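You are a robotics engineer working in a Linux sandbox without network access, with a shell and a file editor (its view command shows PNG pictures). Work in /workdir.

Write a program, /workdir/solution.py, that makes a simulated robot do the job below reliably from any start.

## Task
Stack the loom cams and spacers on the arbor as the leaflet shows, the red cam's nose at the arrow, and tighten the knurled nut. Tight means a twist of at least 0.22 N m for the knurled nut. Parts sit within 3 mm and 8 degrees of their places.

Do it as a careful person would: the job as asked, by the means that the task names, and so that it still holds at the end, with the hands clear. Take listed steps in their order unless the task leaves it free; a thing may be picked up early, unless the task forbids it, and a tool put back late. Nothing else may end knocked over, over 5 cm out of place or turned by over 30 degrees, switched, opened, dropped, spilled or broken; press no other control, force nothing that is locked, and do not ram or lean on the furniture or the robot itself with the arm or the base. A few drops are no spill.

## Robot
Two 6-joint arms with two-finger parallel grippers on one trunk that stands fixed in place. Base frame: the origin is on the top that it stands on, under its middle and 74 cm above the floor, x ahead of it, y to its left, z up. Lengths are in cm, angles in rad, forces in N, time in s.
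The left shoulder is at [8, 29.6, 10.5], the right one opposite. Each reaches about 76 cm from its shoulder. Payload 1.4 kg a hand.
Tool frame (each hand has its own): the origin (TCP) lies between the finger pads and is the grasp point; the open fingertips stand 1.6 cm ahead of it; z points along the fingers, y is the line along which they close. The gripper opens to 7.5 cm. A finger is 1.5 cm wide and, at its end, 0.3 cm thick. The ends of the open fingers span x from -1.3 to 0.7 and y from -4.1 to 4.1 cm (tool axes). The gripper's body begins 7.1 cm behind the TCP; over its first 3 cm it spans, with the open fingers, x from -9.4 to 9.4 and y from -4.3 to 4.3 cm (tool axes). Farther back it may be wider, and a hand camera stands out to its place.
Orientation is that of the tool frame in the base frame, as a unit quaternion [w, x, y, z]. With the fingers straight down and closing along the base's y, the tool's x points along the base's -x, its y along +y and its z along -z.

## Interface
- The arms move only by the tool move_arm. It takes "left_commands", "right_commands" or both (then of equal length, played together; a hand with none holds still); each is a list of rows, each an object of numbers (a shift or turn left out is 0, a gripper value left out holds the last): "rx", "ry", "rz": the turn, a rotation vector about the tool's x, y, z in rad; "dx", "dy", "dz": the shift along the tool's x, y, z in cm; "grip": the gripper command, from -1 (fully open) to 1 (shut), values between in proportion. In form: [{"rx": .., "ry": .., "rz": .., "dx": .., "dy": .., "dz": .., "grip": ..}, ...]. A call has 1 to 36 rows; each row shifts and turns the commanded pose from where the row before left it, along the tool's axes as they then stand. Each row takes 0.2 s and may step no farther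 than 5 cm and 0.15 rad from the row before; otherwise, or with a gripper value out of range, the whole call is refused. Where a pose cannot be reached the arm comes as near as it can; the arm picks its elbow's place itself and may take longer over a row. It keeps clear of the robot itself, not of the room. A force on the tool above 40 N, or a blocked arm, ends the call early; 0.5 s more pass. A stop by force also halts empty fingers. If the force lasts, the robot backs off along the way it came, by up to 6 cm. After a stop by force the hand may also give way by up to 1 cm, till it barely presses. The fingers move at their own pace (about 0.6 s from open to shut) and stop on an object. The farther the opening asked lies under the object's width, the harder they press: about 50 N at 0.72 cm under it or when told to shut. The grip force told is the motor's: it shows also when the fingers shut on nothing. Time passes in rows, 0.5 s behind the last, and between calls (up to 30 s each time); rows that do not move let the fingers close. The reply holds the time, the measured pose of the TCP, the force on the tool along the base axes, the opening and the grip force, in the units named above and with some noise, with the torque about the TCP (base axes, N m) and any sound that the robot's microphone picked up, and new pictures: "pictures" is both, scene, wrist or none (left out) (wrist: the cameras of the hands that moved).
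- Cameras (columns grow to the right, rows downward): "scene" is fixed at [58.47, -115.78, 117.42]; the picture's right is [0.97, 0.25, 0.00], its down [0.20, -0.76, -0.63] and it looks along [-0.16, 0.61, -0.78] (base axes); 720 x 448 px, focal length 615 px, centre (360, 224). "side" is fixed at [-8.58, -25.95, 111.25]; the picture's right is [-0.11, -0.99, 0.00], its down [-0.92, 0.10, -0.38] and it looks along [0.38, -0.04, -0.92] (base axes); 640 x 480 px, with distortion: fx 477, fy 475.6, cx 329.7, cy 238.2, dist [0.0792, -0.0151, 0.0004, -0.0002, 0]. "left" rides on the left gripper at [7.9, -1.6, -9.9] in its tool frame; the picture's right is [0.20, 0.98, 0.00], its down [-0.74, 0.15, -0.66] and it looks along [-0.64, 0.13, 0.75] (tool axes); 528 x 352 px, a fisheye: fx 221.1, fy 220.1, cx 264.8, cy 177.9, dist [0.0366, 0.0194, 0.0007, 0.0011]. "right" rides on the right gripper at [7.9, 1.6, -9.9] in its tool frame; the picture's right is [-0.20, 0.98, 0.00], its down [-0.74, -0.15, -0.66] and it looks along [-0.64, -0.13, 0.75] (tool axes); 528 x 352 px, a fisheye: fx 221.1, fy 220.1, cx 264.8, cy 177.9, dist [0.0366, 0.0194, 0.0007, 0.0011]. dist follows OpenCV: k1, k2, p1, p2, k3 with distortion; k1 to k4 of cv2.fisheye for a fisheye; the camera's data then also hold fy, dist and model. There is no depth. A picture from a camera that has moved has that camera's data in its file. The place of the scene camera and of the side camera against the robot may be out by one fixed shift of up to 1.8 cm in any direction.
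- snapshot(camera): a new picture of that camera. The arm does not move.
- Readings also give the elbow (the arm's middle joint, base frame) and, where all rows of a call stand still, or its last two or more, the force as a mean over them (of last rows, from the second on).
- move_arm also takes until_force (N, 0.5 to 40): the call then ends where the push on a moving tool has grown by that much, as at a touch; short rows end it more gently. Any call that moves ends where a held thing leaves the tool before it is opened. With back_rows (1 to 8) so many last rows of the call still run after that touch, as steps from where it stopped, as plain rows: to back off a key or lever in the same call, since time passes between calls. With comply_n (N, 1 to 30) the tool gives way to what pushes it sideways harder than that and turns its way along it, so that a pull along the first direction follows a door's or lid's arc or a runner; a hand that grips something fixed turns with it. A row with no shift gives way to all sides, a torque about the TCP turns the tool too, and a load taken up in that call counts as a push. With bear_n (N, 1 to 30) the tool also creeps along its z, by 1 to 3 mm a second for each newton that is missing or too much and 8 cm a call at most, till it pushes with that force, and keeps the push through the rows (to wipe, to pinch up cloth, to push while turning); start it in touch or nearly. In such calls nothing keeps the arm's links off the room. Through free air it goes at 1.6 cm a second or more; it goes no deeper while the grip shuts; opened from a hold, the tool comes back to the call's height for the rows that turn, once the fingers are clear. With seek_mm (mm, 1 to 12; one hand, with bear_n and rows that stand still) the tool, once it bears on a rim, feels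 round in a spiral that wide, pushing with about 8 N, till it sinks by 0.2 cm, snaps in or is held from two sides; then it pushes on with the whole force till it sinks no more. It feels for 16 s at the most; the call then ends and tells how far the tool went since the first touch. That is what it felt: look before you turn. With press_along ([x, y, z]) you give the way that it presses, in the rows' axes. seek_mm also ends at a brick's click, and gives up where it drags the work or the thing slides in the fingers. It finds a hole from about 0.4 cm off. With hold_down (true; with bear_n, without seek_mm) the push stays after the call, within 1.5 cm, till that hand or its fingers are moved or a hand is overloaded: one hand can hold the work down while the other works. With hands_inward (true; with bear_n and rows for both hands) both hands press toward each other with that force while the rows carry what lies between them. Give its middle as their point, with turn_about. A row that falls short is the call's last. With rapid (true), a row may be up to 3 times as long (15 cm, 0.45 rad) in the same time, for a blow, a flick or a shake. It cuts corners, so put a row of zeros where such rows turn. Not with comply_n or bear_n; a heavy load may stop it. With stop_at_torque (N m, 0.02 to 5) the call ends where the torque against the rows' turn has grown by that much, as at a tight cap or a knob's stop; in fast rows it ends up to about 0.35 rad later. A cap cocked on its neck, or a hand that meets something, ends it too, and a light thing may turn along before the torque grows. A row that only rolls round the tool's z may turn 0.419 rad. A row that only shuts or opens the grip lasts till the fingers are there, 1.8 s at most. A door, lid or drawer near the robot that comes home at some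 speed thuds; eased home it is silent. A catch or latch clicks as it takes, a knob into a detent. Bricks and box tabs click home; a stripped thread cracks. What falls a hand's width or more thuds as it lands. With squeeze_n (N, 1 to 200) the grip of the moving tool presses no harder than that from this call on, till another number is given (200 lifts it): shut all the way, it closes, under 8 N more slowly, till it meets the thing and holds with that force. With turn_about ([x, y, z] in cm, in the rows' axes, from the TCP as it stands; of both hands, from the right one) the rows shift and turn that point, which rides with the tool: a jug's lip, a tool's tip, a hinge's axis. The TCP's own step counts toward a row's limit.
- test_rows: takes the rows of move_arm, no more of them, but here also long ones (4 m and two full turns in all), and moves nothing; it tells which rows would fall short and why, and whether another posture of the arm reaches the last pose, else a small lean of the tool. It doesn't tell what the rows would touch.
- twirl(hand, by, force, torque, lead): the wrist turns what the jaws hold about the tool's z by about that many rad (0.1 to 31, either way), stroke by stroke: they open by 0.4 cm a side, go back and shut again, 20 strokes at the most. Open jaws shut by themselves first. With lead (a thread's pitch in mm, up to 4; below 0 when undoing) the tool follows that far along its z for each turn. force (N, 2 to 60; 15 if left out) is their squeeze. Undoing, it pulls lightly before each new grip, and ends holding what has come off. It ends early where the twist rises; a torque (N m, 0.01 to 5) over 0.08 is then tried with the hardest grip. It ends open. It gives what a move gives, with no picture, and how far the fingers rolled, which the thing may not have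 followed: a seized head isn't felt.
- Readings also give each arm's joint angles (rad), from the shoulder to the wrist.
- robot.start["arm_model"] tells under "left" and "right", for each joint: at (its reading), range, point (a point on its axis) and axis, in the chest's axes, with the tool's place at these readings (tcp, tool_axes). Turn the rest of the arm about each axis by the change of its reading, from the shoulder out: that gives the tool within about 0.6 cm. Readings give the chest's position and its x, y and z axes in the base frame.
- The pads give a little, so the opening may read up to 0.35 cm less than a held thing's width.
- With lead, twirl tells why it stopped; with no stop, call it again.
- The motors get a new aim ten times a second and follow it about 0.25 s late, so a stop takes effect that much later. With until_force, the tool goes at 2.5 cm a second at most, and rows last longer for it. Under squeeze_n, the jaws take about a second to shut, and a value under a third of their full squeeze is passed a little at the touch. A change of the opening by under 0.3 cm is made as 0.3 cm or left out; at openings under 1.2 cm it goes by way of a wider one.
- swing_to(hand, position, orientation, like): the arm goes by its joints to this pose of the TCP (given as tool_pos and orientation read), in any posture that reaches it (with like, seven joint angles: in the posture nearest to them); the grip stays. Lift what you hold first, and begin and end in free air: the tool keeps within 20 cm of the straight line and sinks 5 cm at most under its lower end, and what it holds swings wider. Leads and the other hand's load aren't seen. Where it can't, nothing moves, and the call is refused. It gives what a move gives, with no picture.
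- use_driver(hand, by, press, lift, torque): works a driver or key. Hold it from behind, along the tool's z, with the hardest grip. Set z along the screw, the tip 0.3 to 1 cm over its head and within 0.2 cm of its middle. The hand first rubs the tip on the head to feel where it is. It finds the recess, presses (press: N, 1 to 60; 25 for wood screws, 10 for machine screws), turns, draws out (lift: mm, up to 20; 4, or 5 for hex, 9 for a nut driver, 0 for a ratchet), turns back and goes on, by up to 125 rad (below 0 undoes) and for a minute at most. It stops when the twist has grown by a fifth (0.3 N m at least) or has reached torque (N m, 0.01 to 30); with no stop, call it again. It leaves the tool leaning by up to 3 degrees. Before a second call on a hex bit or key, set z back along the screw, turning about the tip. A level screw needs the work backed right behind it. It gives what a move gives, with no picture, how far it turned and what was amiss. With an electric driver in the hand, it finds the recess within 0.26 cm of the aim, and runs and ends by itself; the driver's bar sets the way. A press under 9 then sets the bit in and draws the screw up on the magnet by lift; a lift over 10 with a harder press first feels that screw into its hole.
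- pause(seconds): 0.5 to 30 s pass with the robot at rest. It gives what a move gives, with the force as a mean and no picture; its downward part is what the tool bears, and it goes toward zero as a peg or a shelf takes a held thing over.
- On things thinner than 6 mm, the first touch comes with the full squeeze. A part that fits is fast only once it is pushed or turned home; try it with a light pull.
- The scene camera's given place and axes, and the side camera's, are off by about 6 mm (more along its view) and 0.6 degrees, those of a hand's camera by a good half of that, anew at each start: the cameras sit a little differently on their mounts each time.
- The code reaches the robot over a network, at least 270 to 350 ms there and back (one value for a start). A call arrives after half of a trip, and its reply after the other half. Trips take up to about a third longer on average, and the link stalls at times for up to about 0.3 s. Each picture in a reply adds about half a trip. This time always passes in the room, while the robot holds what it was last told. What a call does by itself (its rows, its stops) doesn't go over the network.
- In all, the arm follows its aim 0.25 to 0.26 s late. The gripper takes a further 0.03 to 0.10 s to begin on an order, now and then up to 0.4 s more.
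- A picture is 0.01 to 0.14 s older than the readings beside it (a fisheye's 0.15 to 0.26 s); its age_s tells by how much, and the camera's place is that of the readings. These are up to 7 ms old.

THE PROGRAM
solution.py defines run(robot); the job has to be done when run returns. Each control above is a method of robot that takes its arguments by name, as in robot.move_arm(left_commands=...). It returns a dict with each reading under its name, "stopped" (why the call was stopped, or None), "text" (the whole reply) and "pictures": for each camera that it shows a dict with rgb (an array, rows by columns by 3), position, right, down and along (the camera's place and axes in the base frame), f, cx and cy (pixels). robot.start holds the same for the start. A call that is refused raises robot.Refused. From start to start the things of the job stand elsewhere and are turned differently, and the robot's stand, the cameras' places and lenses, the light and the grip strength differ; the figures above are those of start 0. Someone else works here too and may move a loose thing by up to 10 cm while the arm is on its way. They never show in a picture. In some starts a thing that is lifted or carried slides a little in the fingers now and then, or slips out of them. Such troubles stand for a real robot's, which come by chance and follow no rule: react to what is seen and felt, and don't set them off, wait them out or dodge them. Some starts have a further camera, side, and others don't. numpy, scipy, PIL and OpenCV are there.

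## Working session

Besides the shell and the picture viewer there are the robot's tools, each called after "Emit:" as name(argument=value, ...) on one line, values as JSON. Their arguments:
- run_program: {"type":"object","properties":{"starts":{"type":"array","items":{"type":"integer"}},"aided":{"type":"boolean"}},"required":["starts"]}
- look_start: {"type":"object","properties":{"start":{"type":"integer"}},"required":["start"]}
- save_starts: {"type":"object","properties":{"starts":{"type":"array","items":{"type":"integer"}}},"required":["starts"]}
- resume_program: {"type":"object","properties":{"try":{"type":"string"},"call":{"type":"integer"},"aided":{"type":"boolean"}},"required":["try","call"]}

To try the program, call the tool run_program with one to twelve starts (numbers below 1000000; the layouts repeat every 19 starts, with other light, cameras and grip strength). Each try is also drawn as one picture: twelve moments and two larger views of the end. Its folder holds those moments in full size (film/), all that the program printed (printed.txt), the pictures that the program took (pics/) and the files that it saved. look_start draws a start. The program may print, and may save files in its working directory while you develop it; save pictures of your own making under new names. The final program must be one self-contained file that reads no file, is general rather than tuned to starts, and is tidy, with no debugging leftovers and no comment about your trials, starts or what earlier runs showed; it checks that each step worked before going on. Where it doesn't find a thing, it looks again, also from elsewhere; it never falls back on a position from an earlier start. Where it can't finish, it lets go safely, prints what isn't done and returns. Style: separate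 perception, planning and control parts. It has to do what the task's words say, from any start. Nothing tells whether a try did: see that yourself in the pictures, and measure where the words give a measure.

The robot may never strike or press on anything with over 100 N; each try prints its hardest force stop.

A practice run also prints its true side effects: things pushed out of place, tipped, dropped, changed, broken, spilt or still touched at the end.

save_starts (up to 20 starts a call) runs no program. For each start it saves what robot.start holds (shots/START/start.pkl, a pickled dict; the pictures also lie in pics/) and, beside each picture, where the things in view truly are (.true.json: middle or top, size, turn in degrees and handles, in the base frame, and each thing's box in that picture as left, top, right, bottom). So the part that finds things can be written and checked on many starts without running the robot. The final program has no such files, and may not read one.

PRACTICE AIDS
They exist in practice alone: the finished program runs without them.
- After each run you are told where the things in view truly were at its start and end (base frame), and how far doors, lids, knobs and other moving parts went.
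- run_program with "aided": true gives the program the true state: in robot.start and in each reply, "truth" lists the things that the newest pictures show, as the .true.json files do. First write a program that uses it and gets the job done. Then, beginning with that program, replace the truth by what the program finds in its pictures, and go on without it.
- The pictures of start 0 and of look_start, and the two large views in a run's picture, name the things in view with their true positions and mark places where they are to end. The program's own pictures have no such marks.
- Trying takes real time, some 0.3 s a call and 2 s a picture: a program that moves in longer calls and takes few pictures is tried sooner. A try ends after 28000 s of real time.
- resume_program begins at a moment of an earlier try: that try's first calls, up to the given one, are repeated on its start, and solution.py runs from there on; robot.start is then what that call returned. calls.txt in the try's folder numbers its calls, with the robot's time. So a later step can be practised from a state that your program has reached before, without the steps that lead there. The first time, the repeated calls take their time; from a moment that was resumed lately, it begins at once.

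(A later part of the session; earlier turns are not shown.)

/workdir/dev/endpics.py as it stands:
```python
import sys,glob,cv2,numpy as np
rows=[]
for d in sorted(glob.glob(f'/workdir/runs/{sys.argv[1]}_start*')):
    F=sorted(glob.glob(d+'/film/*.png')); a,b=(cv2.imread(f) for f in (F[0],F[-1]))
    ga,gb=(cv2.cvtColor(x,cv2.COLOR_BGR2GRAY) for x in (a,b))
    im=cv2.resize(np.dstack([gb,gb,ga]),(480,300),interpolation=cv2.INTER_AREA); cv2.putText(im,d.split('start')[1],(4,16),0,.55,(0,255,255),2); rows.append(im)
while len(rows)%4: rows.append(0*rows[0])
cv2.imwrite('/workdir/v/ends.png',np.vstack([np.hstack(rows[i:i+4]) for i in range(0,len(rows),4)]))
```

```bash
cd /workdir && cat dev/src/e_ctl.py dev/src/f_job.py; cat dev/e12.py
```

```text
# ======================================================================================================================
# CONTROL
# ======================================================================================================================

class Arm:
    """Drives one soft arm.

    Friction holds each joint anywhere within some play about its command.  The rows take up that play whenever a
    joint turns back, and what error is left is read and made good by further calls.
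    """
    STEP_KEYS = ("dx", "dy", "dz", "rx", "ry", "rz")
    MOST_STRAIN = 5.5  # a tool that stays farther than this from its command is held back by something
    BERTH = 2.5  # the robot stops an arm that comes about this near to the other one

    def __init__(self, robot, hand):
        self.robot, self.hand, self.model = robot, hand, ArmModel(robot.start, hand)
        self.play = np.array([0.006, 0.017, 0.013, 0.010, 0.012, 0.012])
        self.slack = np.zeros(6)  # where in its play each joint's command stands, from -1 to 1
        self.load = None  # the held Part, with its pose in the tool's frame
        self.rest = None  # the angles at which it is out of the way
        self.sightings = 0  # how many of its camera's pictures have served its calibration
        self.read(robot.start)
        self.aim, self.command = self.angles, self.reading

    def read(self, reply):
        self.angles = self.model.nominal.from_readings(reply[f"{self.hand}_joint angles"])
        self.opening, self.squeeze = reply[f"{self.hand}_gripper_width"], reply[f"{self.hand}_gripper_force"]
        self.reading, self.torque = read_pose(reply, self.hand), reply[f"{self.hand}_ft_torque"][2]
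        return reply

    @property
    def tool(self):
        return self.model.tool(self.angles)

    @property
    def parked(self):
        return self.rest is None or abs(self.angles - self.rest).max() < 0.1

    def spheres(self):
        held = [part_spheres(self.load.kind, self.load.pose)] if self.load else []
        return np.vstack([self.model.hand_spheres(self.opening)] + held)

    def solids(self):
        return self.model.solids(self.angles, self.opening)

    def room_taken(self):
        return [solid.grown(self.BERTH) for solid in self.solids()]

    def room_taken_at_rest(self):
        """With a cm to spare, as it does not come to rest exactly."""
        return [solid.grown(self.BERTH + 1) for solid in self.model.solids(self.rest, FULL_OPENING)]

    def load_solids(self):
        return [part_solid(self.load.kind, self.tool @ self.load.pose)] if self.load else []

    def send(self, rows):
        """Plays rows, and keeps track of the pose that they leave the robot commanded to."""
        try:
            reply = self.read(self.robot.move_arm(**{f"{self.hand}_commands": rows}))
        except self.robot.Refused as refusal:
            raise Trouble(f"the {self.hand} arm refused to move: {refusal}") from refusal
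        for row in rows:
            self.command = self.command @ displaced(np.eye(4), [row.get(key, 0) for key in self.STEP_KEYS])
        if reply["stopped"] or "out of reach" in reply["text"] and "grip" not in rows[0]:
            self.aim, self.slack, self.command = self.angles, np.zeros(6), self.reading
            self.model.setbacks += [] if reply["stopped"] else [self.angles]
            raise Trouble(f"the {self.hand} arm stopped short: {reply['stopped'] or 'out of reach'}")

    def rows_through(self, poses):
        steps = twist_between(np.eye(4), inverse(poses[:-1]) @ poses[1:])
        return [dict(zip(self.STEP_KEYS, map(float, step))) for step in steps]

    def rows(self, path):
        """The rows that lead from the aim through a path of angles, and the slack at their end."""
        slack, commands = self.slack, [self.aim + self.play * self.slack]
        for before, angles in zip([self.aim, *path], path):
            slack = np.clip(slack + (angles - before) / 0.001, -1, 1)
            command = angles + self.play * slack
            step = twist_between(*self.model.nominal.tool([commands[-1], command]))
            count = 1 + int(max(length(step[:3]) / 4.5, length(step[3:]) / 0.14))
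            commands += list(np.linspace(commands[-1], command, count + 1)[1:])
        return self.rows_through(self.model.nominal.tool(commands)), slack

    def follow(self, path):
        """Plays a path of angles, one a row, and waits for the arm to come to rest."""
        rows, slack = self.rows([*path, path[-1]])
        for first in range(0, len(rows), 36):
            self.send(rows[first:first + 36])
        self.aim, self.slack = path[-1], slack
        strain = twist_between(self.command, self.reading)
        if length(strain[:3]) > self.MOST_STRAIN:
            self.send(self.rows_through(displaced(self.command, np.outer(np.linspace(0, 0.85, 8), strain))))
            self.aim, self.slack = self.angles, np.zeros(6)
            raise Trouble(f"the {self.hand} arm is held back by something")

    def swing(self, corners, pace=2.6):
        """The path from the aim by way of corners in joint space, easing into and out of each leg."""
        legs = []
        for a, b in zip([self.aim, *corners], corners):
            at_full_pace = max(length((b - a) * JOINT_SWEEP) / pace, abs(b - a).sum() / 0.09)
            count = 1 + int(at_full_pace + 1.5 * min(1, abs(b - a).max() / 0.1))
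            ramp = np.minimum(np.minimum(np.arange(count), np.arange(count)[::-1]) + 1, 2.5).cumsum()
            legs.append(a + np.outer(ramp / ramp[-1], b - a))
        return np.vstack(legs)

    def line(self, tool, pace=0.6):
        """The path from the aim straight to a pose of the tool."""
        self.within_reach(self.model.angles(tool))
        start = self.model.tool(self.aim)
        twist = twist_between(start, tool)
        count = 1 + int(max(length(twist[:3]) / pace, length(twist[3:]) / 0.06))
        return self.within_reach(self.model.angles(displaced(start, np.outer(np.arange(1, count + 1) / count, twist))))

    def within_reach(self, angles):
        if np.isnan(angles).any() or self.model.nominal.leeway(angles).min() < -0.03:
            raise Trouble(f"the {self.hand} arm cannot reach where it should")
        low, high = self.model.nominal.limits
        return np.clip(angles, low + 0.03, high - 0.03)

    def reach(self, tool, tolerance=0.15, calls=4, pace=0.6):
        """Goes straight to a pose in free air, and corrects till the readings agree with it."""
        goal = self.within_reach(self.model.angles(tool))
        for _ in range(calls):
            miss = twist_between(self.tool, self.model.tool(goal))
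            if length(miss[:3]) < tolerance and length(miss[3:]) < tolerance / 6:
                return
            self.aim, before, slack = self.angles, self.angles, self.slack
            self.follow(self.line(self.model.tool(goal), pace))
            self.learn_play(goal - before, self.angles - before, self.slack - slack)

    def push(self, tool, pace=0.3):
        """Goes straight towards a pose where something may be in the way; returns by how much it stays above it."""
        self.follow(self.line(tool, pace))
        return self.tool[2, 3] - self.model.tool(self.aim)[2, 3]

    def learn_play(self, asked, made, slack_change):
        moved, turned_back = made * np.sign(asked) > 0.001, (abs(slack_change) > 1.5) & (abs(asked) < 0.08)
        self.play = np.clip(self.play + 0.15 * turned_back * np.sign(asked) * (asked - made), 0.002, 0.03)
        self.slack = self.slack * np.where(~moved & (abs(asked) > 0.002), 0.75, 1)

    def set_opening(self, opening):
        self.send([{"grip": float(np.clip(1 - 2 * opening / FULL_OPENING, -1, 1))}, {"dx": 0.0}])

    def holds(self, kind):
        return -0.45 < self.opening - 2 * kind.radius < 0.3 and self.squeeze > 8


@contextmanager
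def carrying_on(occasion):
    """Reports a trouble that need not stop the work."""
    try:
        yield
    except Trouble as trouble:
        print(f"{occasion}: {trouble}.")


class Cell:
    """The two arms, the cameras and what they have shown of the bench."""

    def __init__(self, robot):
        self.robot, self.world, self.rng = robot, World(), np.random.default_rng(0)
        self.arms = [Arm(robot, hand) for hand in HANDS]
        self.calibration = Calibration(self.world, [arm.model for arm in self.arms])
        self.fixed_poses = {name: View.told_pose(picture) for name, picture in robot.start["pictures"].items()
                            if name not in HANDS}

    def arm(self, hand):
        return self.arms[HANDS.index(hand)]

    def other(self, arm):
        return self.arms[arm is self.arms[0]]

    def obstacles(self, arm):
        return [self.world.TABLE] + self.world.obstacles() + self.other(arm).room_taken()

    def travel(self, arm, goal):
        """Moves an arm round all obstacles, with the other one out of the way."""
        if goal is not arm.rest:
            self.park(self.other(arm))
        corners = plan_path(arm.model, arm.angles, goal, arm.spheres(), self.obstacles(arm), self.rng)
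        arm.aim = arm.angles
        arm.follow(arm.swing(corners[1:]))

    def park(self, arm):
        if not arm.parked:
            self.travel(arm, arm.rest)

    def view(self, camera, picture=None):
        picture = picture or self.robot.snapshot(camera=camera)["pictures"][camera]
        occluders = self.world.MAST + [solid for arm in self.arms for solid in arm.solids()]
        if camera not in HANDS:
            return View(picture, self.fixed_poses[camera], occluders, (25, 0))
        arm = self.arm(camera)
        return View(picture, arm.tool @ arm.model.mount, occluders, arm.tool[:3, 3])

    def look(self, arm):
        """A new view of a hand's camera, and whether it showed the plate and so served the calibration."""
        self.calibration.forget(arm.model, arm.angles)
        view = self.view(arm.hand)
        plate_seen = self.calibration.update(arm.model, arm.angles, view.behind(arm.load_solids()))
        if plate_seen:
            view, arm.sightings = self.view(arm.hand, view.lens), arm.sightings + 1
        anchored = plate_seen or arm.sightings >= 3
        if self.world.leaflet_trust < 0.65 + anchored:
            self.note_leaflet(view, anchored)
        return view, plate_seen

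    def look_at(self, target, distance, arms, roll=None, directions=(UP,)):
        """Brings the best placed of these arms to where its camera has a good view of the target."""
        plans = []
        for arm in arms:
            now = arm.angles if roll is None else np.r_[arm.angles[:5], roll]
            obstacles = [self.world.TABLE] + self.world.obstacles() + self.other(arm).room_taken_at_rest()
            plan = plan_look(arm.model, now, target, distance, directions, arm.spheres(), obstacles, self.rng)
            if plan:
                plans.append((plan[0] + length(target - arm.model.nominal.base) / 10, plan[1], arm))
        if not plans:
            return None
        _, angles, arm = cheapest(plans)
        self.travel(arm, angles)
        return arm

    def note_parts(self, view, sought=None):
        world = self.world
        view = view.behind(world.arbor()[2:] + ([world.leaflet_solid()] if world.leaflet is not None else []))
        centre, half_size = (view.eye, CLOSE_RANGE - 4) if view.on_hand else (world.plate[:3, 3], 62)
        fallen = sought if sought in world.fallen else None
        world.note(find_parts(view, centre, half_size, world.resting_height, fallen), view)

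    def overview(self):
        """Looks at the whole bench with the fixed cameras, with both arms out of the way."""
        for arm in self.arms:
            self.park(arm)
        views = [self.view(camera) for camera in self.fixed_poses]
        for camera, view in zip(self.fixed_poses, views):
            fit = fit_outline(view, PLATE_OUTLINE, self.world.plate, doubts(1.5, 1.5, 1e-3, 1e-4, 1e-4, 0.03), 12)
            anchored = fit.support > 0.5 and fit.in_sight > 0.3
            if anchored:
                view.pose = self.fixed_poses[camera] = shifted(view.pose, (self.world.plate - fit.pose)[:3, 3])
            self.note_leaflet(view, anchored)
        for view in views:
            self.note_parts(view)

    def note_leaflet(self, view, anchored):
        """Notes where the leaflet stands.  A view that is not anchored on the plate may be out by some cm."""
        pose, match = find_leaflet(view, self.world.plate @ flat_pose(0, 31), (22, 10, 16 * DEG))
        if match > 0.5 and match + anchored > self.world.leaflet_trust:
            self.world.leaflet, self.world.leaflet_trust = pose, match + anchored
            say("leaflet", pose[:2, 3], yaw_of(pose) / DEG, match + anchored)

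    def note_bench(self, pictures):
        """Notes the plate and the leaflet, if the cameras' pictures show them; missing pictures are taken."""
        views = [self.view(camera, pictures.get(camera)) for camera in (*self.fixed_poses, *HANDS)]
        fits = [fit for fit in map(find_plate, views) if fit and fit.support > 0.55 and fit.in_sight > 0.25]
        if fits:
            pose = max(fits, key=lambda fit: fit.support * fit.in_sight ** 0.5).pose
            self.world.plate = flat_pose(*pose[:2, 3], yaw_of(pose))
            for view in views[:len(self.fixed_poses)]:
                self.note_leaflet(view, anchored=False)

    def find_bench(self):
        """Finds the plate; while it is hidden, the hands look about, drawn in and keeping between the shoulders."""
        self.note_bench(self.robot.start["pictures"])
        for inward, arm in itertools.product(np.array([30, 60, 15, 45]) * DEG, self.arms):
            if self.world.plate is None:
                with carrying_on("On looking for the plate"):
                    lifted = raised(arm.tool, max(SAFE_HEIGHT - arm.tool[2, 3], 0))
                    arm.reach(arm.model.tool(leaned(arm.model, lifted, np.eye(4), 40 * DEG)[0]), 0.5)
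                    self.travel(arm, drawn_in(arm.model, -inward * arm.model.nominal.side, 22, -17 * DEG))
                self.note_bench({})
        if self.world.plate is None:
            raise Trouble("no camera shows the base plate")

    def calibrate_camera(self, arm):
        """Learns from the open fingers how the hand's camera sits on its mount."""
        view = self.view(arm.hand, self.robot.start["pictures"][arm.hand])
        view.occluders = []
        fit = fit_outline(view, FINGER_OUTLINE, arm.tool, doubts(0.3, 0.3, 0.3, 0.006, 0.006, 0.006), 12)
        if fit.support > 0.4:
            arm.model.mount = inverse(fit.pose) @ view.pose

    def calibrate_arm(self, arm):
        """Looks at the plate from several postures."""
        for roll in (0, -2.5, 2.5, 0):
            with carrying_on("On looking at the plate"):
                if self.look_at(self.world.plate[:3, 3] + (*self.rng.normal(0, 3, 2), 4), 24, [arm], roll):
                    self.look(arm)

    def choose_rests(self):
        for arm in self.arms:
            near = arm.angles if arm.rest is None else arm.rest
            arm.rest = plan_rest(arm.model, near, arm.spheres(), self.world.obstacles(), self.world.plate)

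    def prepare(self):
        """Finds the bench's fixtures and calibrates the hands' cameras and the arms."""
        for arm in self.arms:
            self.calibrate_camera(arm)
        self.find_bench()
        self.choose_rests()
        for arm in sorted(self.arms, key=lambda arm: -length(self.world.plate[:3, 3] - arm.model.nominal.base)):
            self.calibrate_arm(arm)
        if not any(arm.sightings for arm in self.arms):
            raise Trouble("the hands' cameras do not show the base plate")
        self.choose_rests()  # the leaflet's place is known better by now

    def find(self, kind):
        """A part of this kind that a hand's camera has just seen from close by."""
        world = self.world
        places = [world.plate[:3, 3]] + [transform(world.plate, (x, y, 0)) for x in (0, 18, -18, 36, -36, 52, -52)
                                         for y in (14, -4, -22)]
        for place in (None, None, *places, None, None):
            for _ in range(4):
                part = world.likeliest(kind)
                if part is None:
                    break
                world.parts.remove(part)
                arm = self.look_at(part.middle, 17, self.arms, directions=part.best_seen_from())
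                if arm:
                    self.note_parts(self.look(arm)[0], kind)
                    seen = world.likeliest(kind, near=part.pose)
                    if seen:
                        return seen
            if place is None:
                self.overview()
            elif arm := self.look_at(place, 24, self.arms):
                self.note_parts(self.look(arm)[0], kind)
        raise NotFound(f"no {kind.name} is to be found")
class T(Job):
    forced=0
    @property
    def step(s): return s.forced
def lean_it(J,rng):
    W=J.world; part=J.cell.find(J.kind); P=J.planner(part); g,spot=P.choose(part)
    if part.askew or part.kind is UPTURNED_NUT or g is None: return False
    arm=J.handler.take(part,g); P=J.planner(); n=300; X,Y=PLATE_HALF; d=rng.uniform(0.3,0.8) if J.kind is not NUT else rng.uniform(0.3,1.1)
    side=rng.choice([-1,1],n); long=rng.random(n)<0.7
    xy=np.where(long[:,None],np.c_[rng.uniform(-X+2,X-2,n),side*(Y+d)],np.c_[side*(X+d),rng.uniform(-Y+2,Y-2,n)])
    spots=W.plate@make_pose(turn(2,rng.uniform(-np.pi,np.pi,n)),np.c_[xy,np.full(n,PLATE_TOP)])
    c=P.costs_on_table(arm.model,raised(spots,1.2)@inverse(arm.load.pose))[0]+rng.uniform(0,1.5,n)
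    out=transform(spots,rim(J.kind,0.5)); room=np.min([part_solid(p.kind,p.pose).distance(out).min(1) for p in W.parts if p.certainty>SURE]+[s.distance(out).min(1) for s in W.arbor()],0)
    c[room<3]=np.inf
    if not np.isfinite(c.min()):
        if spot is not None: J.handler.set_down(arm,spot); return lean_it(J,rng)
        J.put_aside(arm); return False
    p=J.handler.set_down(arm,spots[c.argmin()]); W.fallen.add(J.kind); say('LEANED',J.kind.name,xy[c.argmin()],d); return True
def run(robot):
    global JOB
    R=Recorder(robot); J=JOB=T(R); rng=np.random.default_rng(int(abs(robot.start['left_force'][0])*1000+abs(robot.start['right_force'][2])*100))
    try:
        J.cell.prepare()
        for J.forced in (7,1,0,2,8,8,8):
            try:
                if not lean_it(J,rng): print('no lean',J.kind.name)
                for k in range(6):
                    try:
                        part=J.cell.find(J.kind); line=f'{J.kind.name} {k} tilt {tilt_of(part.pose)/DEG:.0f} up {part.kind is UPTURNED_NUT} z {part.middle[2]:.1f} at {transform(inverse(J.world.plate),part.middle)[:2]}'
                        g,spot=J.planner(part).choose(part); print(len(R.log),line,'grip' if g else 'shove')
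                        if not part.askew and part.kind is J.kind and g:
                            if gap(part.pose,J.world.plate)<13:
                                arm=J.handler.take(part,g); J.put_aside(arm); print('   taken')
                            break
                        J.fetch()
                    except NotFound as t: print('  NF'); raise
                    except Trouble as t: print('  T',t); J.recover(); J.holder() and J.put_aside(J.holder())
                if J.forced==8 and not getattr(J,'dragged',0):
                    J.dragged=1; P=J.planner(part); s,way=P.plan_shove(part); was=part.middle.copy(); J.handler.shove(part,s,way); print('drag',way[-1],J.cell.find(NUT).middle-was)
            except Trouble as t: print('T',t); J.recover(); J.holder() and J.put_aside(J.holder())
        J.withdraw()
    except Exception: print(traceback.format_exc()[-900:])
    print('calls',len(R.log)); R.save()
```

```bash
cd /workdir && cat dev/src/c_kin.py; cat dev/off.py dev/rec.py; cat dev/t_edge.py
```

```text
# ======================================================================================================================
# PLANNING
# ======================================================================================================================

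class Kinematics:
    """Closed-form model of one arm.

    Its six angles are: the arm's bearing, the upper arm's lean, the bend of the elbow, the bend of the wrist, the
    wrist's side lean and the tool's roll.  They differ from the joint readings only by sign and offset.
    """
    JOINTS = [0, 1, 3, 4, 5, 6]

    def __init__(self, start, hand):
        model, chest = start["arm_model"][hand], np.array(start["chest position"])
        points, axes = np.array(model["point"])[self.JOINTS] + chest, np.array(model["axis"])[self.JOINTS]
        tool = make_pose(Rotation.from_matrix(np.array(model["tool_axes"]).T).as_matrix(), model["tcp"] + chest)
        wrist = points[5] + axes[5] * ((points[4] - points[5]) @ axes[5])
        self.side = 1 if hand == "left" else -1
        self.base = np.r_[points[0, :2], points[1, 2]]
        self.shoulder_offset = length(points[1] - self.base)
        self.links = length(np.diff([points[1], points[2], points[3], wrist], axis=0))
        self.wrist_in_tool = transform(inverse(tool), wrist)
        reference = self.angles(tool)
        self.signs = np.sign((self.jacobian(reference)[3:].T * axes).sum(1))
        self.offsets = reference - self.signs * np.array(model["at"])[self.JOINTS]
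        self.limits = np.sort(self.offsets + self.signs * np.array(model["range"])[self.JOINTS].T, axis=0)
        self.limits[int(self.side < 0), 0] = -1.9 * self.side  # farther inward the arm would meet the trunk

    def from_readings(self, readings):
        return self.offsets + self.signs * np.array(readings)[self.JOINTS]

    def skeleton(self, angles):
        """Shoulder, elbow, wrist bend and wrist centre, and the tool's pose."""
        angles = np.asarray(angles, float)
        out, leans = bearing(angles[..., :1]), np.cumsum(angles[..., 1:4], -1)[..., None]
        links = self.links[:, None] * (np.sin(leans) * out + np.cos(leans) * (0, 0, 1))
        points = self.base + np.cumsum(np.concatenate([self.shoulder_offset * out, links], -2), -2)
        wrist = turn(0, angles[..., 4]) @ turn(2, angles[..., 5])
        rotation = turn(2, angles[..., 0]) @ turn(1, leans[..., 2, 0]) @ wrist
        return points, make_pose(rotation, points[..., 3, :] - rotation @ self.wrist_in_tool)

    def tool(self, angles):
        return self.skeleton(angles)[1]

    def angles(self, tool):
        """The elbow-up angles for tool poses; NaN where the arm is too short."""
        wrist = tool[..., :3, :3] @ self.wrist_in_tool + tool[..., :3, 3] - self.base
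        azimuth = np.arctan2(wrist[..., 1], wrist[..., 0])
        local = turn(2, -azimuth) @ tool[..., :3, :3]
        lean = np.arctan2(local[..., 0, 2], local[..., 2, 2]) % (2 * np.pi)
        upper, fore, hand = self.links
        out = length(wrist[..., :2]) - self.shoulder_offset - hand * np.sin(lean)
        up = wrist[..., 2] - hand * np.cos(lean)
        with np.errstate(invalid="ignore"):
            elbow = np.arccos((out ** 2 + up ** 2 - upper ** 2 - fore ** 2) / (2 * upper * fore))
        shoulder = np.arctan2(out, up) - np.arctan2(fore * np.sin(elbow), upper + fore * np.cos(elbow))
        return np.stack([azimuth, shoulder, elbow, lean - shoulder - elbow, -np.arcsin(local[..., 1, 2]),
                         np.arctan2(local[..., 1, 0], local[..., 1, 1])], -1)

    def jacobian(self, angles):
        """The tool's twist (rows) for a change of each angle (columns)."""
        angles = np.asarray(angles, float)[..., None, :]
        return np.swapaxes(twist_between(self.tool(angles), self.tool(angles + 1e-4 * np.eye(6))), -1, -2) / 1e-4

    def leeway(self, angles):
        """How far the nearest joint is from its end; negative out of reach."""
        room = np.minimum(angles - self.limits[0], self.limits[1] - angles)
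        room[..., 2] = np.minimum(room[..., 2], (angles[..., 2] - 0.12) / 2)
        return np.nan_to_num(room, nan=-1.0).min(-1)


class ArmModel:
    """One arm as it really stands, for given readings of its angles: its calibration and the room that it takes."""
    # Spheres round the hand, as x, y, z and radius in the tool's frame; a finger's y follows from the opening.
    FINGER = np.array([(0.35, 1.3, 0.3), (-0.3, 1.2, 0.3), (0.3, 0.3, 0.45), (-0.9, 0.2, 0.45), (0.2, -1.4, 0.7),
                       (-0.8, -1.4, 0.7), (-1.8, -1.5, 0.7), (0.1, -3.6, 1.1), (-1.5, -3.6, 1.1), (-3.0, -3.7, 1.1),
                       (-0.3, -6.2, 1.6), (-3, -6.4, 1.6), (-5.6, -7.2, 1.6), (-8, -7.2, 1.6)])
    PALM = np.array([(x, y, -8.6, 1.6) for x in (-7.9, -4.6, -1.3) for y in (-3, 0, 3)]
                    + [(-4.5, 0, -12, 3.2), (-4.5, 0, -16, 3.6)])
    CAMERA = np.array([(8.5, -1.7, -10.6, 1.8), (5.5, -1.3, -11.7, 0.9), (3, -0.9, -12.5, 0.9),
                       (0.5, -0.5, -13.3, 0.9)])
    FOOT_BOX = prism(rectangle(-4.1, 4.1, -10.9, 10.9), 7)  # the robot keeps its hands out of this box round each foot
    MIDDLE = np.array([0, 0.3, 1.5, 1.3, 0, 0])  # a usual posture, from which the joints' errors of gain are counted

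    def __init__(self, start, hand):
        self.hand, self.nominal = hand, Kinematics(start, hand)
        self.mount = inverse(read_pose(start, hand)) @ View.told_pose(start["pictures"][hand])
        self.errors = np.zeros((4, 6))  # each joint's lasting offset, passing offset and gain, and the tool's twist
        own, other = (self.nominal.base * (1, side, 0) for side in (1, -1))
        self.foot = Solid(prism(arc(4.2, pieces=16), 7) + own)
        self.barred = [Solid(self.FOOT_BOX + own), Solid(self.FOOT_BOX + other),
                       Solid(prism(arc(8.4, pieces=16), 13) + other)]
        self.setbacks = []  # angles at which the work went wrong, to be shunned

    def true_angles(self, angles, errors):
        return angles + errors[..., 0, :] + errors[..., 1, :] + errors[..., 2, :] * (angles - self.MIDDLE)

    def tool(self, angles, errors=None):
        errors = self.errors if errors is None else errors
        return self.nominal.tool(self.true_angles(angles, errors)) @ displaced(np.eye(4), errors[..., 3, :])

    def angles(self, tool):
        lasting, passing, gain, twist = self.errors
        true = self.nominal.angles(tool @ inverse(displaced(np.eye(4), twist)))
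        return self.MIDDLE + (true - lasting - passing - self.MIDDLE) / (1 + gain)

    def hand_spheres(self, opening):
        x, z, radius = self.FINGER.T
        fingers = [np.c_[x, side * (opening / 2 + 0.9 * radius), z, radius] for side in (1, -1)]
        return np.vstack(fingers + [self.body_spheres()])

    def body_spheres(self):
        return np.vstack([self.PALM, self.CAMERA * (1, self.nominal.side, 1, 1)])

    def joints(self, angles):
        """Shoulder, elbow, wrist bend, wrist centre, and the motor that stands out from the wrist."""
        points = self.nominal.skeleton(self.true_angles(angles, self.errors))[0]
        outward = np.cross(points[..., 3, :] - points[..., 2, :], bearing(angles[..., 0] + np.pi / 2))
        return np.concatenate([points, points[..., 3:, :] + 0.62 * outward[..., None, :]], -2)

    def solids(self, angles, opening):
        """The arm as an obstacle for the other one, and as the cameras see it."""
        shoulder, elbow, bend, _, motor = self.joints(angles)
        finger = np.array([(-0.6, 0, 1.3), (0.7, 0, 1.6), (0.7, 0.3, 1.6), (-0.6, 0.3, 1.3),
                           (-5.6, 0, -6), (1.3, 0, -6), (1.3, 2, -5.6), (-5.6, 2, -6)]) + (0, opening / 2, 0)
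        palm, drive = prism(rectangle(-9.6, 0.6, -5.5, 5.5, -10.2), 3.9), rod((-4.4, 0, -11), (-4.4, 0, -17), 3.4)
        camera = rod((-1, 0, -13.6), (8.2, -1.7 * self.nominal.side, -10.6), 1.6)
        hand = [transform(self.tool(angles), piece) for piece in (finger, finger * (1, -1, 1), palm, drive, camera)]
        links = [rod(shoulder, elbow, 4.3), rod(elbow, bend, 5.5), rod(bend, motor, 4.2)]
        return [self.foot] + [Solid(corners) for corners in links + hand]

    def clearance(self, angles, spheres, obstacles):
        """For rows of angles: how near (up to 5 cm) the arm and the spheres on its tool come to obstacles or to it."""
        joints = self.joints(angles)
        shoulder, elbow = joints[:, :1], joints[:, 1:2]
        on_tool = transform(self.tool(angles), spheres[:, :3])
        along = np.clip(((on_tool - shoulder) * (elbow - shoulder)).sum(-1) / self.nominal.links[0] ** 2, 0, 1)
        own = np.min([length(on_tool - shoulder - along[..., None] * (elbow - shoulder)) - 4.5]
                     + [solid.distance(on_tool) for solid in self.barred], 0)
        nearest = np.minimum((own - spheres[:, 3]).min(1), 5)
        on_arm = [joints[:, link] + share * (joints[:, link + 1] - joints[:, link])
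                  for link in (0, 1) for share in (0.4, 0.6, 0.8, 1)]
        centres = np.concatenate([on_tool, np.stack(on_arm + [joints[:, 4]], 1)], 1)
        radii = np.r_[spheres[:, 3], [4.5] * 8, 3.8]
        low, high = (centres - radii[:, None]).min(1) - 5, (centres + radii[:, None]).max(1) + 5
        for solid in obstacles:
            near = ((low < solid.high) & (high > solid.low)).all(1)
            nearest[near] = np.minimum(nearest[near], (solid.distance(centres[near]) - radii).min(1))
        return nearest

    def setback_costs(self, angles):
        return sum(4 * np.exp(-(length((angles - setback) * JOINT_SWEEP) / 12) ** 2) for setback in self.setbacks)


class Calibration:
    """A Kalman filter for the plate's place and the errors of both arms, fed by the hands' pictures of the plate."""
    ARM_SPREADS = np.array([np.array([1.0, 1.5, 1.5, 2.3, 1.8, 1.8]) * DEG, [0.2 * DEG] * 6, [0.012] * 6,
                            [0.3, 0.3, 0.3, 0.01, 0.01, 0.01]])

    def __init__(self, world, models):
        self.world, self.models, self.last_angles = world, models, {}
        self.covariance = doubts(1.5, 1.5, 1.5 * DEG, *np.tile(self.ARM_SPREADS.ravel(), 2))

    @staticmethod
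    def states(model):
        return 3 + 24 * HANDS.index(model.hand) + np.arange(24)

    def forget(self, model, angles):
        """The passing offsets fade as the arm moves."""
        way = length((angles - self.last_angles.get(model.hand, angles)) * JOINT_SWEEP)
        kept, passing = 0.8 * np.exp(-way / 15), self.states(model)[6:12]
        self.last_angles[model.hand] = angles
        model.errors[1] *= kept
        self.covariance[passing] *= kept
        self.covariance[:, passing] *= kept
        self.covariance[passing, passing] += (1 - kept ** 2) * self.ARM_SPREADS[1] ** 2

    def slopes(self, model, angles):
        """How the plate would seem to move, as a twist in its own axes, for a change of each state."""
        plate, nudged = self.world.plate, model.errors + 1e-4 * np.eye(24).reshape(24, 4, 6)
        seeming = inverse(plate) @ model.tool(angles) @ inverse(model.tool(angles, nudged)) @ plate
        slopes = np.zeros((6, len(self.covariance)))
        slopes[[0, 1, 5], [0, 1, 2]] = 1
        slopes[:, self.states(model)] = twist_between(np.eye(4), seeming).T / 1e-4
        return slopes

    def update(self, model, angles, view):
        """Learns from a picture taken at these angles; tells whether it showed the plate."""
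        world, slopes = self.world, self.slopes(model, angles)
        if length(view.eye - world.plate[:3, 3]) > 55:
            return False
        doubt = slopes @ self.covariance @ slopes.T
        spread = np.sqrt(doubt[0, 0] + doubt[1, 1])
        fit = fit_outline(view.behind(world.arbor(0.25)[2:]), PLATE_OUTLINE, world.plate, doubt,
                          (0.3 + 1.5 * min(spread, 0.7)) * view.pixels_per_cm(world.plate[:3, 3]))
        if fit.in_sight > 0.2 and fit.support < 0.75:
            fit = find_plate(view) or fit
        if fit.in_sight < 0.2 or fit.support < 0.5:
            return False
        view = view.behind(World(fit.pose, stack=world.stack).arbor(0.25)[2:])
        fit = fit_outline(view, PLATE_OUTLINE + ARBOR_OUTLINE, world.plate, doubt, 4, fit.pose)
        if fit.support < 0.7:
            return False
        gain = self.covariance @ slopes.T @ np.linalg.inv(doubt)
        change = gain @ twist_between(np.eye(4), inverse(world.plate) @ fit.pose)
        self.covariance -= gain @ (doubt - fit.covariance) @ gain.T
        world.move(world.plate @ flat_pose(*change[:3]) @ inverse(world.plate))
        for each in self.models:
            each.errors += change[self.states(each)].reshape(4, 6)
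        return True


def part_solid(kind, pose, inset=0.0):
    return Solid(transform(pose, prism(rim(kind, inset, inset)[::2], kind.height - 2 * inset)))


@dataclass
class World:
    """What is known of the bench."""
    plate: np.ndarray = None
    leaflet: np.ndarray = None
    leaflet_trust: float = 0.0  # the best match of its print, and 1 more if that view was anchored on the plate
    parts: list = field(default_factory=list)
    stack: list = field(default_factory=list)
    fallen: set = field(default_factory=set)  # the kinds of which a part may no longer lie flat and upright

    TABLE = Solid(prism(rectangle(-150, 150, -150, 150, -50), 50))
    MAST = [Solid(prism(arc(5.3, centre=(0.5, 0), pieces=16), 4.6)),
            Solid(prism(arc(3.9, centre=(0.3, 0), pieces=12), 10)),
            Solid(rod((0.5, 0, 10), (-15.5, 0, 55), 2.6)), Solid(rod((-15.5, 0, 55), (-15.5, 0, 90), 2.6))]

    def move(self, correction):
        self.plate = correction @ self.plate
        self.leaflet = None if self.leaflet is None else correction @ self.leaflet
        for part in self.parts:
            part.pose = correction @ part.pose

    def note(self, found, view):
        """Takes in the parts that a view showed, and forgets those that a hand's camera should have shown."""
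        def in_plain_sight(part):
            ray = view.eye - part.pose[:3, 3]
            return (view.on_hand and length(ray) < min(CLOSE_RANGE, 1.7 * ray[2])
                    and view.sees(transform(part.pose, arc(1.5, part.kind.height, pieces=6))).all())

        self.parts = [part for part in self.parts if not in_plain_sight(part)]
        for new in found:
            rivals = [old for old in self.parts
                      if old.overlaps(new) or old.kind.name == new.kind.name and gap(old.pose, new.pose) < 3.2]
            if all(new.trust > old.trust for old in rivals):
                self.parts = [old for old in self.parts if old not in rivals] + [new]

    def likeliest(self, kind, near=None):
        """The part of this kind to go for; with near, only one that was clearly seen there from close by."""
        parts = [part for part in self.parts if part.kind.name == kind.name]
        if near is not None:
            parts = [part for part in parts if part.seen_closely and part.certainty > SURE and gap(part.pose, near) < 5]
        return max(parts, key=lambda part: min(part.certainty, 0.5) - gap(part.pose, self.plate) / 500, default=None)

    def leaflet_solid(self, margin=0.0):
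        """The leaflet, or all the room in which it may stand as long as it is not found."""
        width, depth = np.add(LEAFLET_HALF, margin)
        ridge = rectangle(-width, width, LEAFLET_HEIGHT * np.tan(LEAFLET_LEAN) - depth, depth, LEAFLET_HEIGHT)
        wedge = np.vstack([rectangle(-width, width, -depth, depth), ridge])
        places = [self.leaflet] if self.leaflet is not None else [self.plate @ flat_pose(x, 26) for x in (-16, 16)]
        return Solid(np.vstack([transform(place, wedge) for place in places]))

    def obstacles(self, without=None):
        """All that stands on the table, with the wall and the room over the benches to either side."""
        if self.plate is None:
            return list(self.MAST)
        x, y = PLATE_HALF
        boxes = (prism(rectangle(-x, x, -y, y), PLATE_TOP + 0.2), prism(rectangle(-150, 150, 44, 60), 40),
                 prism(rectangle(-150, -70, -34, 48), 27), prism(rectangle(70, 150, -34, 48), 27))
        leaflet = self.leaflet_solid(margin=5.0 if 0 < self.leaflet_trust < 1 else 0.0)
        fixed = [Solid(transform(self.plate, box)) for box in boxes] + [leaflet] + self.arbor()
        loose = [part for part in self.parts if part is not without and part.certainty > SURE]
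        return self.MAST + fixed + [part_solid(part.kind, part.pose) for part in loose]

    def arbor(self, inset=0.0):
        """Flange, hub, shank, stud and what is stacked on them, each made smaller all round by the inset."""
        if self.plate is None:
            return []
        half = SHANK_HALF - inset
        pieces = (prism(arc(2.7, PLATE_TOP, pieces=12), 0.6), prism(arc(1.7, 2, pieces=12), HUB_TOP - 2),
                  prism(rectangle(-half, half, -half, half, HUB_TOP), SHANK_TOP - HUB_TOP - 2 * inset),
                  prism(arc(0.5 - inset, SHANK_TOP - 1, pieces=8), STUD_TOP - SHANK_TOP + 1 - 2 * inset))
        return ([Solid(transform(self.plate, corners)) for corners in pieces]
                + [part_solid(kind, self.place(step), inset / 2) for step, kind in enumerate(self.stack)])

    def place(self, step, z=None):
        """The pose of a step's part on the arbor: seated, or with its underside at the given height."""
        seat = HUB_TOP + sum(kind.height for kind, _ in STEPS[:step])
        return self.plate @ flat_pose(0, 0, STEPS[step][1], seat if z is None else z)

    def resting_height(self, points):
        """The height of what a part would lie on there; NaN off the bench, under the leaflet and at the arbor."""
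        x, y, _ = np.moveaxis(transform(inverse(self.plate), points), -1, 0)
        barred = (abs(x) > 62) | (y < -33) | (y > 45) | (np.hypot(x, y) < 3.5)
        if self.leaflet is not None:
            barred |= (abs(transform(inverse(self.leaflet), points)[..., :2]) < LEAFLET_HALF).all(-1)
        return np.where(barred, np.nan, PLATE_TOP * ((abs(x) < PLATE_HALF[0]) & (abs(y) < PLATE_HALF[1])))
import sys,glob,pickle,types; sys.path.insert(0,'/workdir/dev')
from sol import *
import sol
from vw import loadlog
from common import tile
np.set_printoptions(precision=2,suppress=True,linewidth=200)
sol.say=lambda *a,**k:None
class Off:
    def __init__(s,run):
        s.run=run; s.log,s.N=loadlog(run); s.J=Job(types.SimpleNamespace(start=s.log[0][2]))
        s.lines=open((glob.glob(f'/workdir/runs/{run}/say.txt')+glob.glob(f'/workdir/runs/{run}*/say.txt'))[0]).read().split('\n')
    def at(s,call,k=None):
        J=s.J; W=J.world; S=[n for n in (s.N if k is None else s.N[:k]) if n[1]=='state' and n[0]<=call][-1][2]; pp=lambda p:None if p is None else Part((*KINDS,UPTURNED_NUT)[p[0]],*p[1:])
        W.plate,W.leaflet,W.parts,W.stack=S['plate'],S['leaflet'],[pp(p) for p in S['parts']],[KINDS[k] for k in S['stack']]; J.cell.calibration.covariance=S['cov'].copy(); J.cell.fixed_poses=S['fixed']
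        last=[r for _,_,r in s.log[:call+1] if 'left_joint angles' in r][-1]
        for a,x in zip(J.cell.arms,S['arms']):
            a.model.errors,a.model.mount,a.play,a.slack,a.aim,a.rest,a.load=x['errors'].copy(),x['mount'],x['play'],x['slack'],x['aim'],x['rest'],pp(x['load']); a.read(last)
        j=call
        while not s.log[j][2].get('pictures'): j-=1
        cam,pic=list(s.log[j][2]['pictures'].items())[0]; s.truth=s.log[j][2].get('truth'); s.arm=J.cell.arm(cam) if cam in HANDS else None
        return J.cell.view(cam,pic)
    def views(s,what):
        plans={int(l.split()[0]):l.split()[3] for l in s.lines if ' plan ' in l}
        for k,n in enumerate(s.N):
            if n[1]=='view' and n[2].split()[2]==what:
                ks=[c for c in plans if c<=n[0]]; yield (plans[max(ks)] if ks else None),n,s.at(n[0],k)
def overlay(view,shows,crop=40,size=220,text=''):
    sc=size/(2*crop); im=cv2.resize(np.ascontiguousarray(view.lens['rgb'][:,:,::-1]),None,fx=sc,fy=sc,interpolation=cv2.INTER_CUBIC); c=None
    for O,pose in shows:
        P=transform(pose,O.seen_from(transform(inverse(pose),view.eye))); U=view.project(P); c=U.mean(0) if c is None else c
        for u in U[view.sees(P)]:
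            x,y=np.round((u+.5)*sc-.5).astype(int)
            if 0<=x<im.shape[1]-1 and 0<=y<im.shape[0]-1: im[y:y+2,x:x+2]=(255,0,255)
    im=cv2.getRectSubPix(im,(size,size),tuple(map(float,c*sc))); cv2.putText(im,text,(3,12),0,.4,(0,0,255)); return im
import pickle, time, traceback, os
np.set_printoptions(precision=2, suppress=True, linewidth=200)
REC=None
class Recorder:
    def __init__(s, robot):
        global REC
        s.robot=robot; s.start=robot.start; s.Refused=robot.Refused; s.log=[('start',{},robot.start)]; s.notes=[]; s.lines=[]; REC=s
    def __getattr__(s, name):
        def call(**k):
            r=getattr(s.robot,name)(**k); s.log.append((name,k,r))
            if r.get('stopped') or 'sound' in r.get('text','').lower() or 'heard' in r.get('text','').lower(): say('CALL',name,r.get('stopped'),[l for l in r['text'].split('\n') if 'sound' in l.lower() or 'heard' in l.lower()])
            return r
        return call
    def note(s,*a): s.notes.append((len(s.log)-1,*a))
    def save(s):
        P=[]
        for _,_,r in s.log:
            for p in (r.get('pictures') or {}).values():
                if not isinstance(p['rgb'],int): P.append(cv2.imencode('.png',p['rgb'])[1].tobytes()); p['rgb']=len(P)-1
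        for i in range(0,len(P),50): pickle.dump(P[i:i+50],open(f'pics{i//50}.pkl','wb'))
        pickle.dump((s.log,s.notes),open('log.pkl','wb')); open('say.txt','w').write('\n'.join(s.lines)+'\n')
def say(*a,view=None,show=()):
    if REC is None: return
    t=[r.get('t') for _,_,r in REC.log[-3:] if r.get('t') is not None]
    line=f"{len(REC.log)-1} t{t[-1] if t else 0:.0f} "+' '.join(f'{x:.2f}' if isinstance(x,(float,np.floating)) else str(np.r_[x[:3],x[3:]/DEG]) if isinstance(x,np.ndarray) and x.shape==(6,) else str(x) for x in a); REC.lines.append(line)
    if JOB is not None and JOB.world.plate is not None: REC.note('state',get_state(JOB))
    if view is not None:
        pts=[]
        for O,pose in show:
            P=transform(pose,O.seen_from(transform(inverse(pose),view.eye))); pts.append((view.project(P),view.sees(P)))
        REC.note('view',line,view.pose.copy(),pts,[p for _,p in show])
JOB=None
def get_state(J):
    W=J.world; pp=lambda p:None if p is None else ((*KINDS,UPTURNED_NUT).index(p.kind),p.pose.copy(),p.certainty,p.seen_closely)
    return dict(plate=W.plate,leaflet=W.leaflet,parts=[pp(p) for p in W.parts],stack=[KINDS.index(k) for k in W.stack],cov=J.cell.calibration.covariance.copy(),fixed=dict(J.cell.fixed_poses),
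        arms=[dict(errors=a.model.errors.copy(),mount=a.model.mount,play=a.play,slack=a.slack,aim=a.aim,rest=a.rest,load=pp(a.load)) for a in J.cell.arms])
def restore(R,run,call):
    import glob
    log,N=pickle.load(open(glob.glob(f'/workdir/runs/{run}*/log.pkl')[0],'rb')); now=R.robot.start; st=log[0][2]
    P=pickle.load(open(glob.glob(f'/workdir/runs/{run}*/pics0.pkl')[0],'rb'))
    for p in st['pictures'].values(): p['rgb']=cv2.imdecode(np.frombuffer(P[p['rgb']],np.uint8),1)
    R.start=st; R.log[0]=('start',{},st); J=Job(R); S=[n for n in N if n[1]=='state' and n[0]<=call][-1][2]; W=J.world; pp=lambda p:None if p is None else Part((*KINDS,UPTURNED_NUT)[p[0]],*p[1:])
    W.plate,W.leaflet,W.parts,W.stack=S['plate'],S['leaflet'],[pp(p) for p in S['parts']],[KINDS[k] for k in S['stack']]; J.cell.calibration.covariance=S['cov']; J.cell.fixed_poses=S['fixed']
    last=[r for _,_,r in log[:call+1] if 'left_joint angles' in r][-1]
    for a,s in zip(J.cell.arms,S['arms']):
        a.model.errors,a.model.mount,a.play,a.slack,a.aim,a.rest,a.load=s['errors'],s['mount'],s['play'],s['slack'],s['aim'],s['rest'],pp(s['load']); a.read(last)
    global JOB; JOB=J
    return J
from off import *
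def close_views(run,first,last,target,most=24,slant=32):
    O=Off(run)
    for i,(name,k,r) in enumerate(O.log):
        if first<=i<=last and name=='snapshot' and k['camera'] in HANDS:
            v=O.at(i); W=O.J.world; a=O.arm
            O.J.cell.calibration.forget(a.model,a.angles); O.J.cell.calibration.update(a.model,a.angles,v); v=O.J.cell.view(a.hand,v.lens)
            t=transform(W.plate,target); ray=v.eye-t
            if length(ray)<most and np.arccos(ray[2]/length(ray))<slant*DEG and v.behind(W.arbor()[2:]).sees(t[None])[0]: yield i,O,v,t
if __name__=='__main__':
    ims=[]
    for run,a,b,t in (('043_start5',30,400,(3,-7.3,1.8)),('043_start9',30,400,(10.6,0.4,1.7)),('043_start3',100,110,(-10.6,-8.3,1.8)),('043_start3',175,182,(-1.1,7,1.6)),('043_start3',205,210,(-9.7,.7,1.2)),('043_start3',228,234,(-10.6,-1,1.2)),('043_start13',145,151,(-9.4,3.7,1.5)),('043_start13',168,174,(9.4,-1.9,1.4)),('043_start13',205,300,(-4.4,6.6,1.4))):
        for k,(i,O,v,t) in enumerate(close_views(run,a,b,t,30,35)):
            if k>=5: break
            c=v.project(t[None])[0]; im=cv2.getRectSubPix(np.ascontiguousarray(v.lens['rgb'][:,:,::-1]),(120,120),tuple(map(float,c))); im=cv2.resize(im,(200,200),interpolation=cv2.INTER_CUBIC); cv2.putText(im,f'{run[9:]} {i} {length(v.eye-t):.0f}',(3,14),0,.5,(0,0,255)); ims.append(im)
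    print(len(ims)); cv2.imwrite('/workdir/v/a.png',tile(ims[:28],7))
```

```bash
cd /workdir && export OMP_NUM_THREADS=1 OPENBLAS_NUM_THREADS=1 && python dev/endpics.py 041; for r in 044_start2 044_start5 044_start9 044_start13; do echo == $r; ls runs/$r | head -20; cut -c1-200 runs/$r/printed.txt | head -60; done
```

```text
== 044_start2
calls.txt
film
film.png
log.pkl
pics
pics0.pkl
pics1.pkl
printed.txt
say.txt
solution.py
  T there is no free way for the right arm
  T there is no free way for the right arm
  T there is no free way for the right arm
  T there is no free way for the right arm
  T there is no free way for the right arm
  T there is no free way for the right arm
T there is no free way for the right arm
96 red cam 0 tilt 17 up False z 1.6 at [-9.49 -1.02] shove
110 red cam 1 tilt 0 up False z 0.6 at [-11.21  -0.87] grip
   taken
no lean yellow cam
156 yellow cam 0 tilt 0 up False z 0.5 at [27.34  3.74] grip
215 knurled nut 0 tilt 0 up False z 1.0 at [-4.65  7.25] grip
  T the knurled nut is not where it was seen
226 knurled nut 1 tilt 38 up False z 1.4 at [-4.64  6.58] grip
  T the knurled nut is not where it was seen
244 knurled nut 2 tilt 0 up False z 0.8 at [-4.7  7.3] grip
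  T the knurled nut is not where it was seen
260 knurled nut 3 tilt 0 up False z 0.9 at [-4.69  7.27] grip
  T the knurled nut is not where it was seen
269 knurled nut 4 tilt 0 up False z 1.0 at [-4.65  7.21] grip
  T the knurled nut is not where it was seen
278 knurled nut 5 tilt 0 up False z 0.7 at [-4.66  7.27] grip
  T the knurled nut is not where it was seen
T the knurled nut is not where it was seen
T the knurled nut is not where it was seen
T the knurled nut is not where it was seen
calls 308
== 044_start5
calls.txt
film
film.png
log.pkl
pics
pics0.pkl
pics1.pkl
printed.txt
say.txt
solution.py
51 thrust collar 0 tilt 25 up False z 1.3 at [9.93 1.04] grip
75 thrust collar 1 tilt 10 up False z 0.8 at [16.96  1.26] grip
103 spacer 0 tilt 22 up False z 1.7 at [-4.41 -5.48] shove
121 spacer 1 tilt 1 up False z 0.1 at [-29.28  13.23] grip
145 red cam 0 tilt 16 up False z 1.8 at [-9.01 -1.17] grip
171 red cam 1 tilt 0 up False z 0.6 at [-15.26   1.01] grip
197 yellow cam 0 tilt 26 up False z 1.5 at [ 9.61 -1.73] shove
  T the right arm stopped short: stopped in row 15 (right hand): the force on the tool passed its limit at 40 N (the readings are from after the stop); the commanded pose is now the measured one
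213 yellow cam 1 tilt 0 up False z 0.6 at [11.13 -2.81] shove
227 yellow cam 2 tilt 0 up False z 0.6 at [12.72 -5.1 ] grip
256 knurled nut 0 tilt 0 up False z 0.8 at [ -4.61 -10.62] grip
  T the knurled nut is not where it was seen
266 knurled nut 1 tilt 0 up False z 0.8 at [ -4.61 -10.47] grip
  T the knurled nut is not where it was seen
273 knurled nut 2 tilt 0 up False z 1.1 at [ -4.58 -10.33] grip
  T the knurled nut is not where it was seen
279 knurled nut 3 tilt 0 up False z 0.9 at [ -4.48 -10.69] grip
  T the knurled nut is not where it was seen
286 knurled nut 4 tilt 0 up False z 0.8 at [ -4.52 -10.54] grip
  T the knurled nut is not where it was seen
297 knurled nut 5 tilt 0 up False z 0.8 at [ -4.54 -10.47] grip
  T the knurled nut is not where it was seen
T the knurled nut is not where it was seen
T the knurled nut is not where it was seen
T the knurled nut is not where it was seen
calls 335
== 044_start9
calls.txt
film
film.png
log.pkl
pics
pics0.pkl
pics1.pkl
pics2.pkl
printed.txt
say.txt
solution.py
49 thrust collar 0 tilt 26 up False z 1.4 at [9.61 3.1 ] grip
81 thrust collar 1 tilt 1 up False z 0.7 at [14.61  5.9 ] grip
109 spacer 0 tilt 29 up False z 1.3 at [-6.42 -6.67] grip
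134 spacer 1 tilt 1 up False z 0.2 at [ -1.41 -10.13] grip
   taken
181 red cam 0 tilt 23 up False z 1.4 at [-5.64  6.85] shove
196 red cam 1 tilt 0 up False z 0.6 at [-5.33  9.7 ] grip
   taken
240 yellow cam 0 tilt 2 up False z 1.9 at [ 5.63 -5.77] grip
   taken
292 knurled nut 0 tilt 90 up False z 1.8 at [10.64  1.09] shove
308 knurled nut 1 tilt 0 up False z 0.9 at [10.1   1.98] grip
  T the knurled nut is not where it was seen
348 knurled nut 2 tilt 0 up False z 0.8 at [10.05  2.  ] grip
  T the knurled nut is not where it was seen
364 knurled nut 3 tilt 0 up False z 0.9 at [10.22  2.03] grip
  T the knurled nut is not where it was seen
370 knurled nut 4 tilt 90 up False z 1.8 at [9.4  2.12] shove
390 knurled nut 5 tilt 0 up False z 0.8 at [10.05  2.03] grip
  T the knurled nut is not where it was seen
T no hand can get at the knurled nut where it lies
T the knurled nut is not where it was seen
no lean knurled nut
416 knurled nut 0 tilt 39 up False z 1.5 at [9.55 2.01] grip
447 knurled nut 1 tilt 0 up False z 1.0 at [18.32 11.44] grip
calls 450
== 044_start13
calls.txt
film
film.png
log.pkl
pics
pics0.pkl
pics1.pkl
pics2.pkl
pics3.pkl
printed.txt
say.txt
solution.py
47 thrust collar 0 tilt 23 up False z 1.3 at [9.72 2.76] grip
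71 thrust collar 1 tilt 0 up False z 0.7 at [15.6   2.07] grip
96 spacer 0 tilt 37 up False z 1.3 at [-5.43  6.3 ] grip
122 spacer 1 tilt 0 up False z 1.0 at [-13.91  -2.31] grip
146 red cam 0 tilt 0 up False z 2.0 at [-8.98  2.87] shove
163 red cam 1 tilt 1 up False z 1.2 at [-10.69   3.85] grip
  T the red cam is not where it was seen
173 red cam 2 tilt 1 up False z 1.2 at [-10.69   3.87] grip
  T the red cam is not where it was seen
182 red cam 3 tilt 1 up False z 1.2 at [-10.66   3.88] grip
  T the red cam is not where it was seen
191 red cam 4 tilt 18 up False z 1.3 at [-10.62   3.83] grip
216 red cam 5 tilt 0 up False z 0.7 at [-17.57   5.79] grip
250 yellow cam 0 tilt 21 up False z 1.6 at [-5.32  6.29] shove
269 yellow cam 1 tilt 0 up False z 0.6 at [-7.67  9.43] grip
   taken
346 knurled nut 0 tilt 22 up False z 1.3 at [ 6.28 -7.45] shove
  T the knurled nut is not where it was seen
357 knurled nut 1 tilt 31 up False z 1.5 at [ 6.16 -6.81] grip
  T the knurled nut is not where it was seen
365 knurled nut 2 tilt 0 up False z 0.5 at [ 6.32 -7.38] grip
  T the knurled nut is not where it was seen
371 knurled nut 3 tilt 0 up False z 0.7 at [ 6.24 -7.33] grip
  T the knurled nut is not where it was seen
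377 knurled nut 4 tilt 0 up False z 0.6 at [ 6.29 -7.34] grip
  T the knurled nut is not where it was seen
On lifting a hand clear: the left arm stopped short: out of reach.
On lifting a hand clear: the left arm stopped short: out of reach.
On lifting a hand clear: the left arm stopped short: out of reach.
On lifting a hand clear: the left arm stopped short: out of reach.
394 knurled nut 5 tilt 41 up False z 1.6 at [ 6.44 -7.67] shove
  T the knurled nut is not where it was seen
T the nut lies upside down
no lean knurled nut
415 knurled nut 0 tilt 34 up False z 1.6 at [ 6.14 -6.76] grip
439 knurled nut 1 tilt 0 up True z 1.0 at [ -2.18 -15.92] grip
  NF
T no knurled nut is to be found
576 knurled nut 0 tilt 0 up False z 0.7 at [10.25  0.16] grip
  T the knurled nut is not where it was seen
583 knurled nut 1 tilt 0 up False z 0.8 at [10.42  0.04] grip
  T the knurled nut is not where it was seen
589 knurled nut 2 tilt 0 up False z 1.4 at [10.25  0.05] grip
  T the knurled nut is not where it was seen
595 knurled nut 3 tilt 0 up False z 1.0 at [10.35  0.07] grip
  T the knurled nut is not where it was seen
603 knurled nut 4 tilt 0 up False z 1.1 at [10.28  0.05] grip
  T the knurled nut is not where it was seen
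623 knurled nut 5 tilt 0 up False z 1.0 at [10.28  0.08] grip
  T the knurled nut is not where it was seen
calls 631
```

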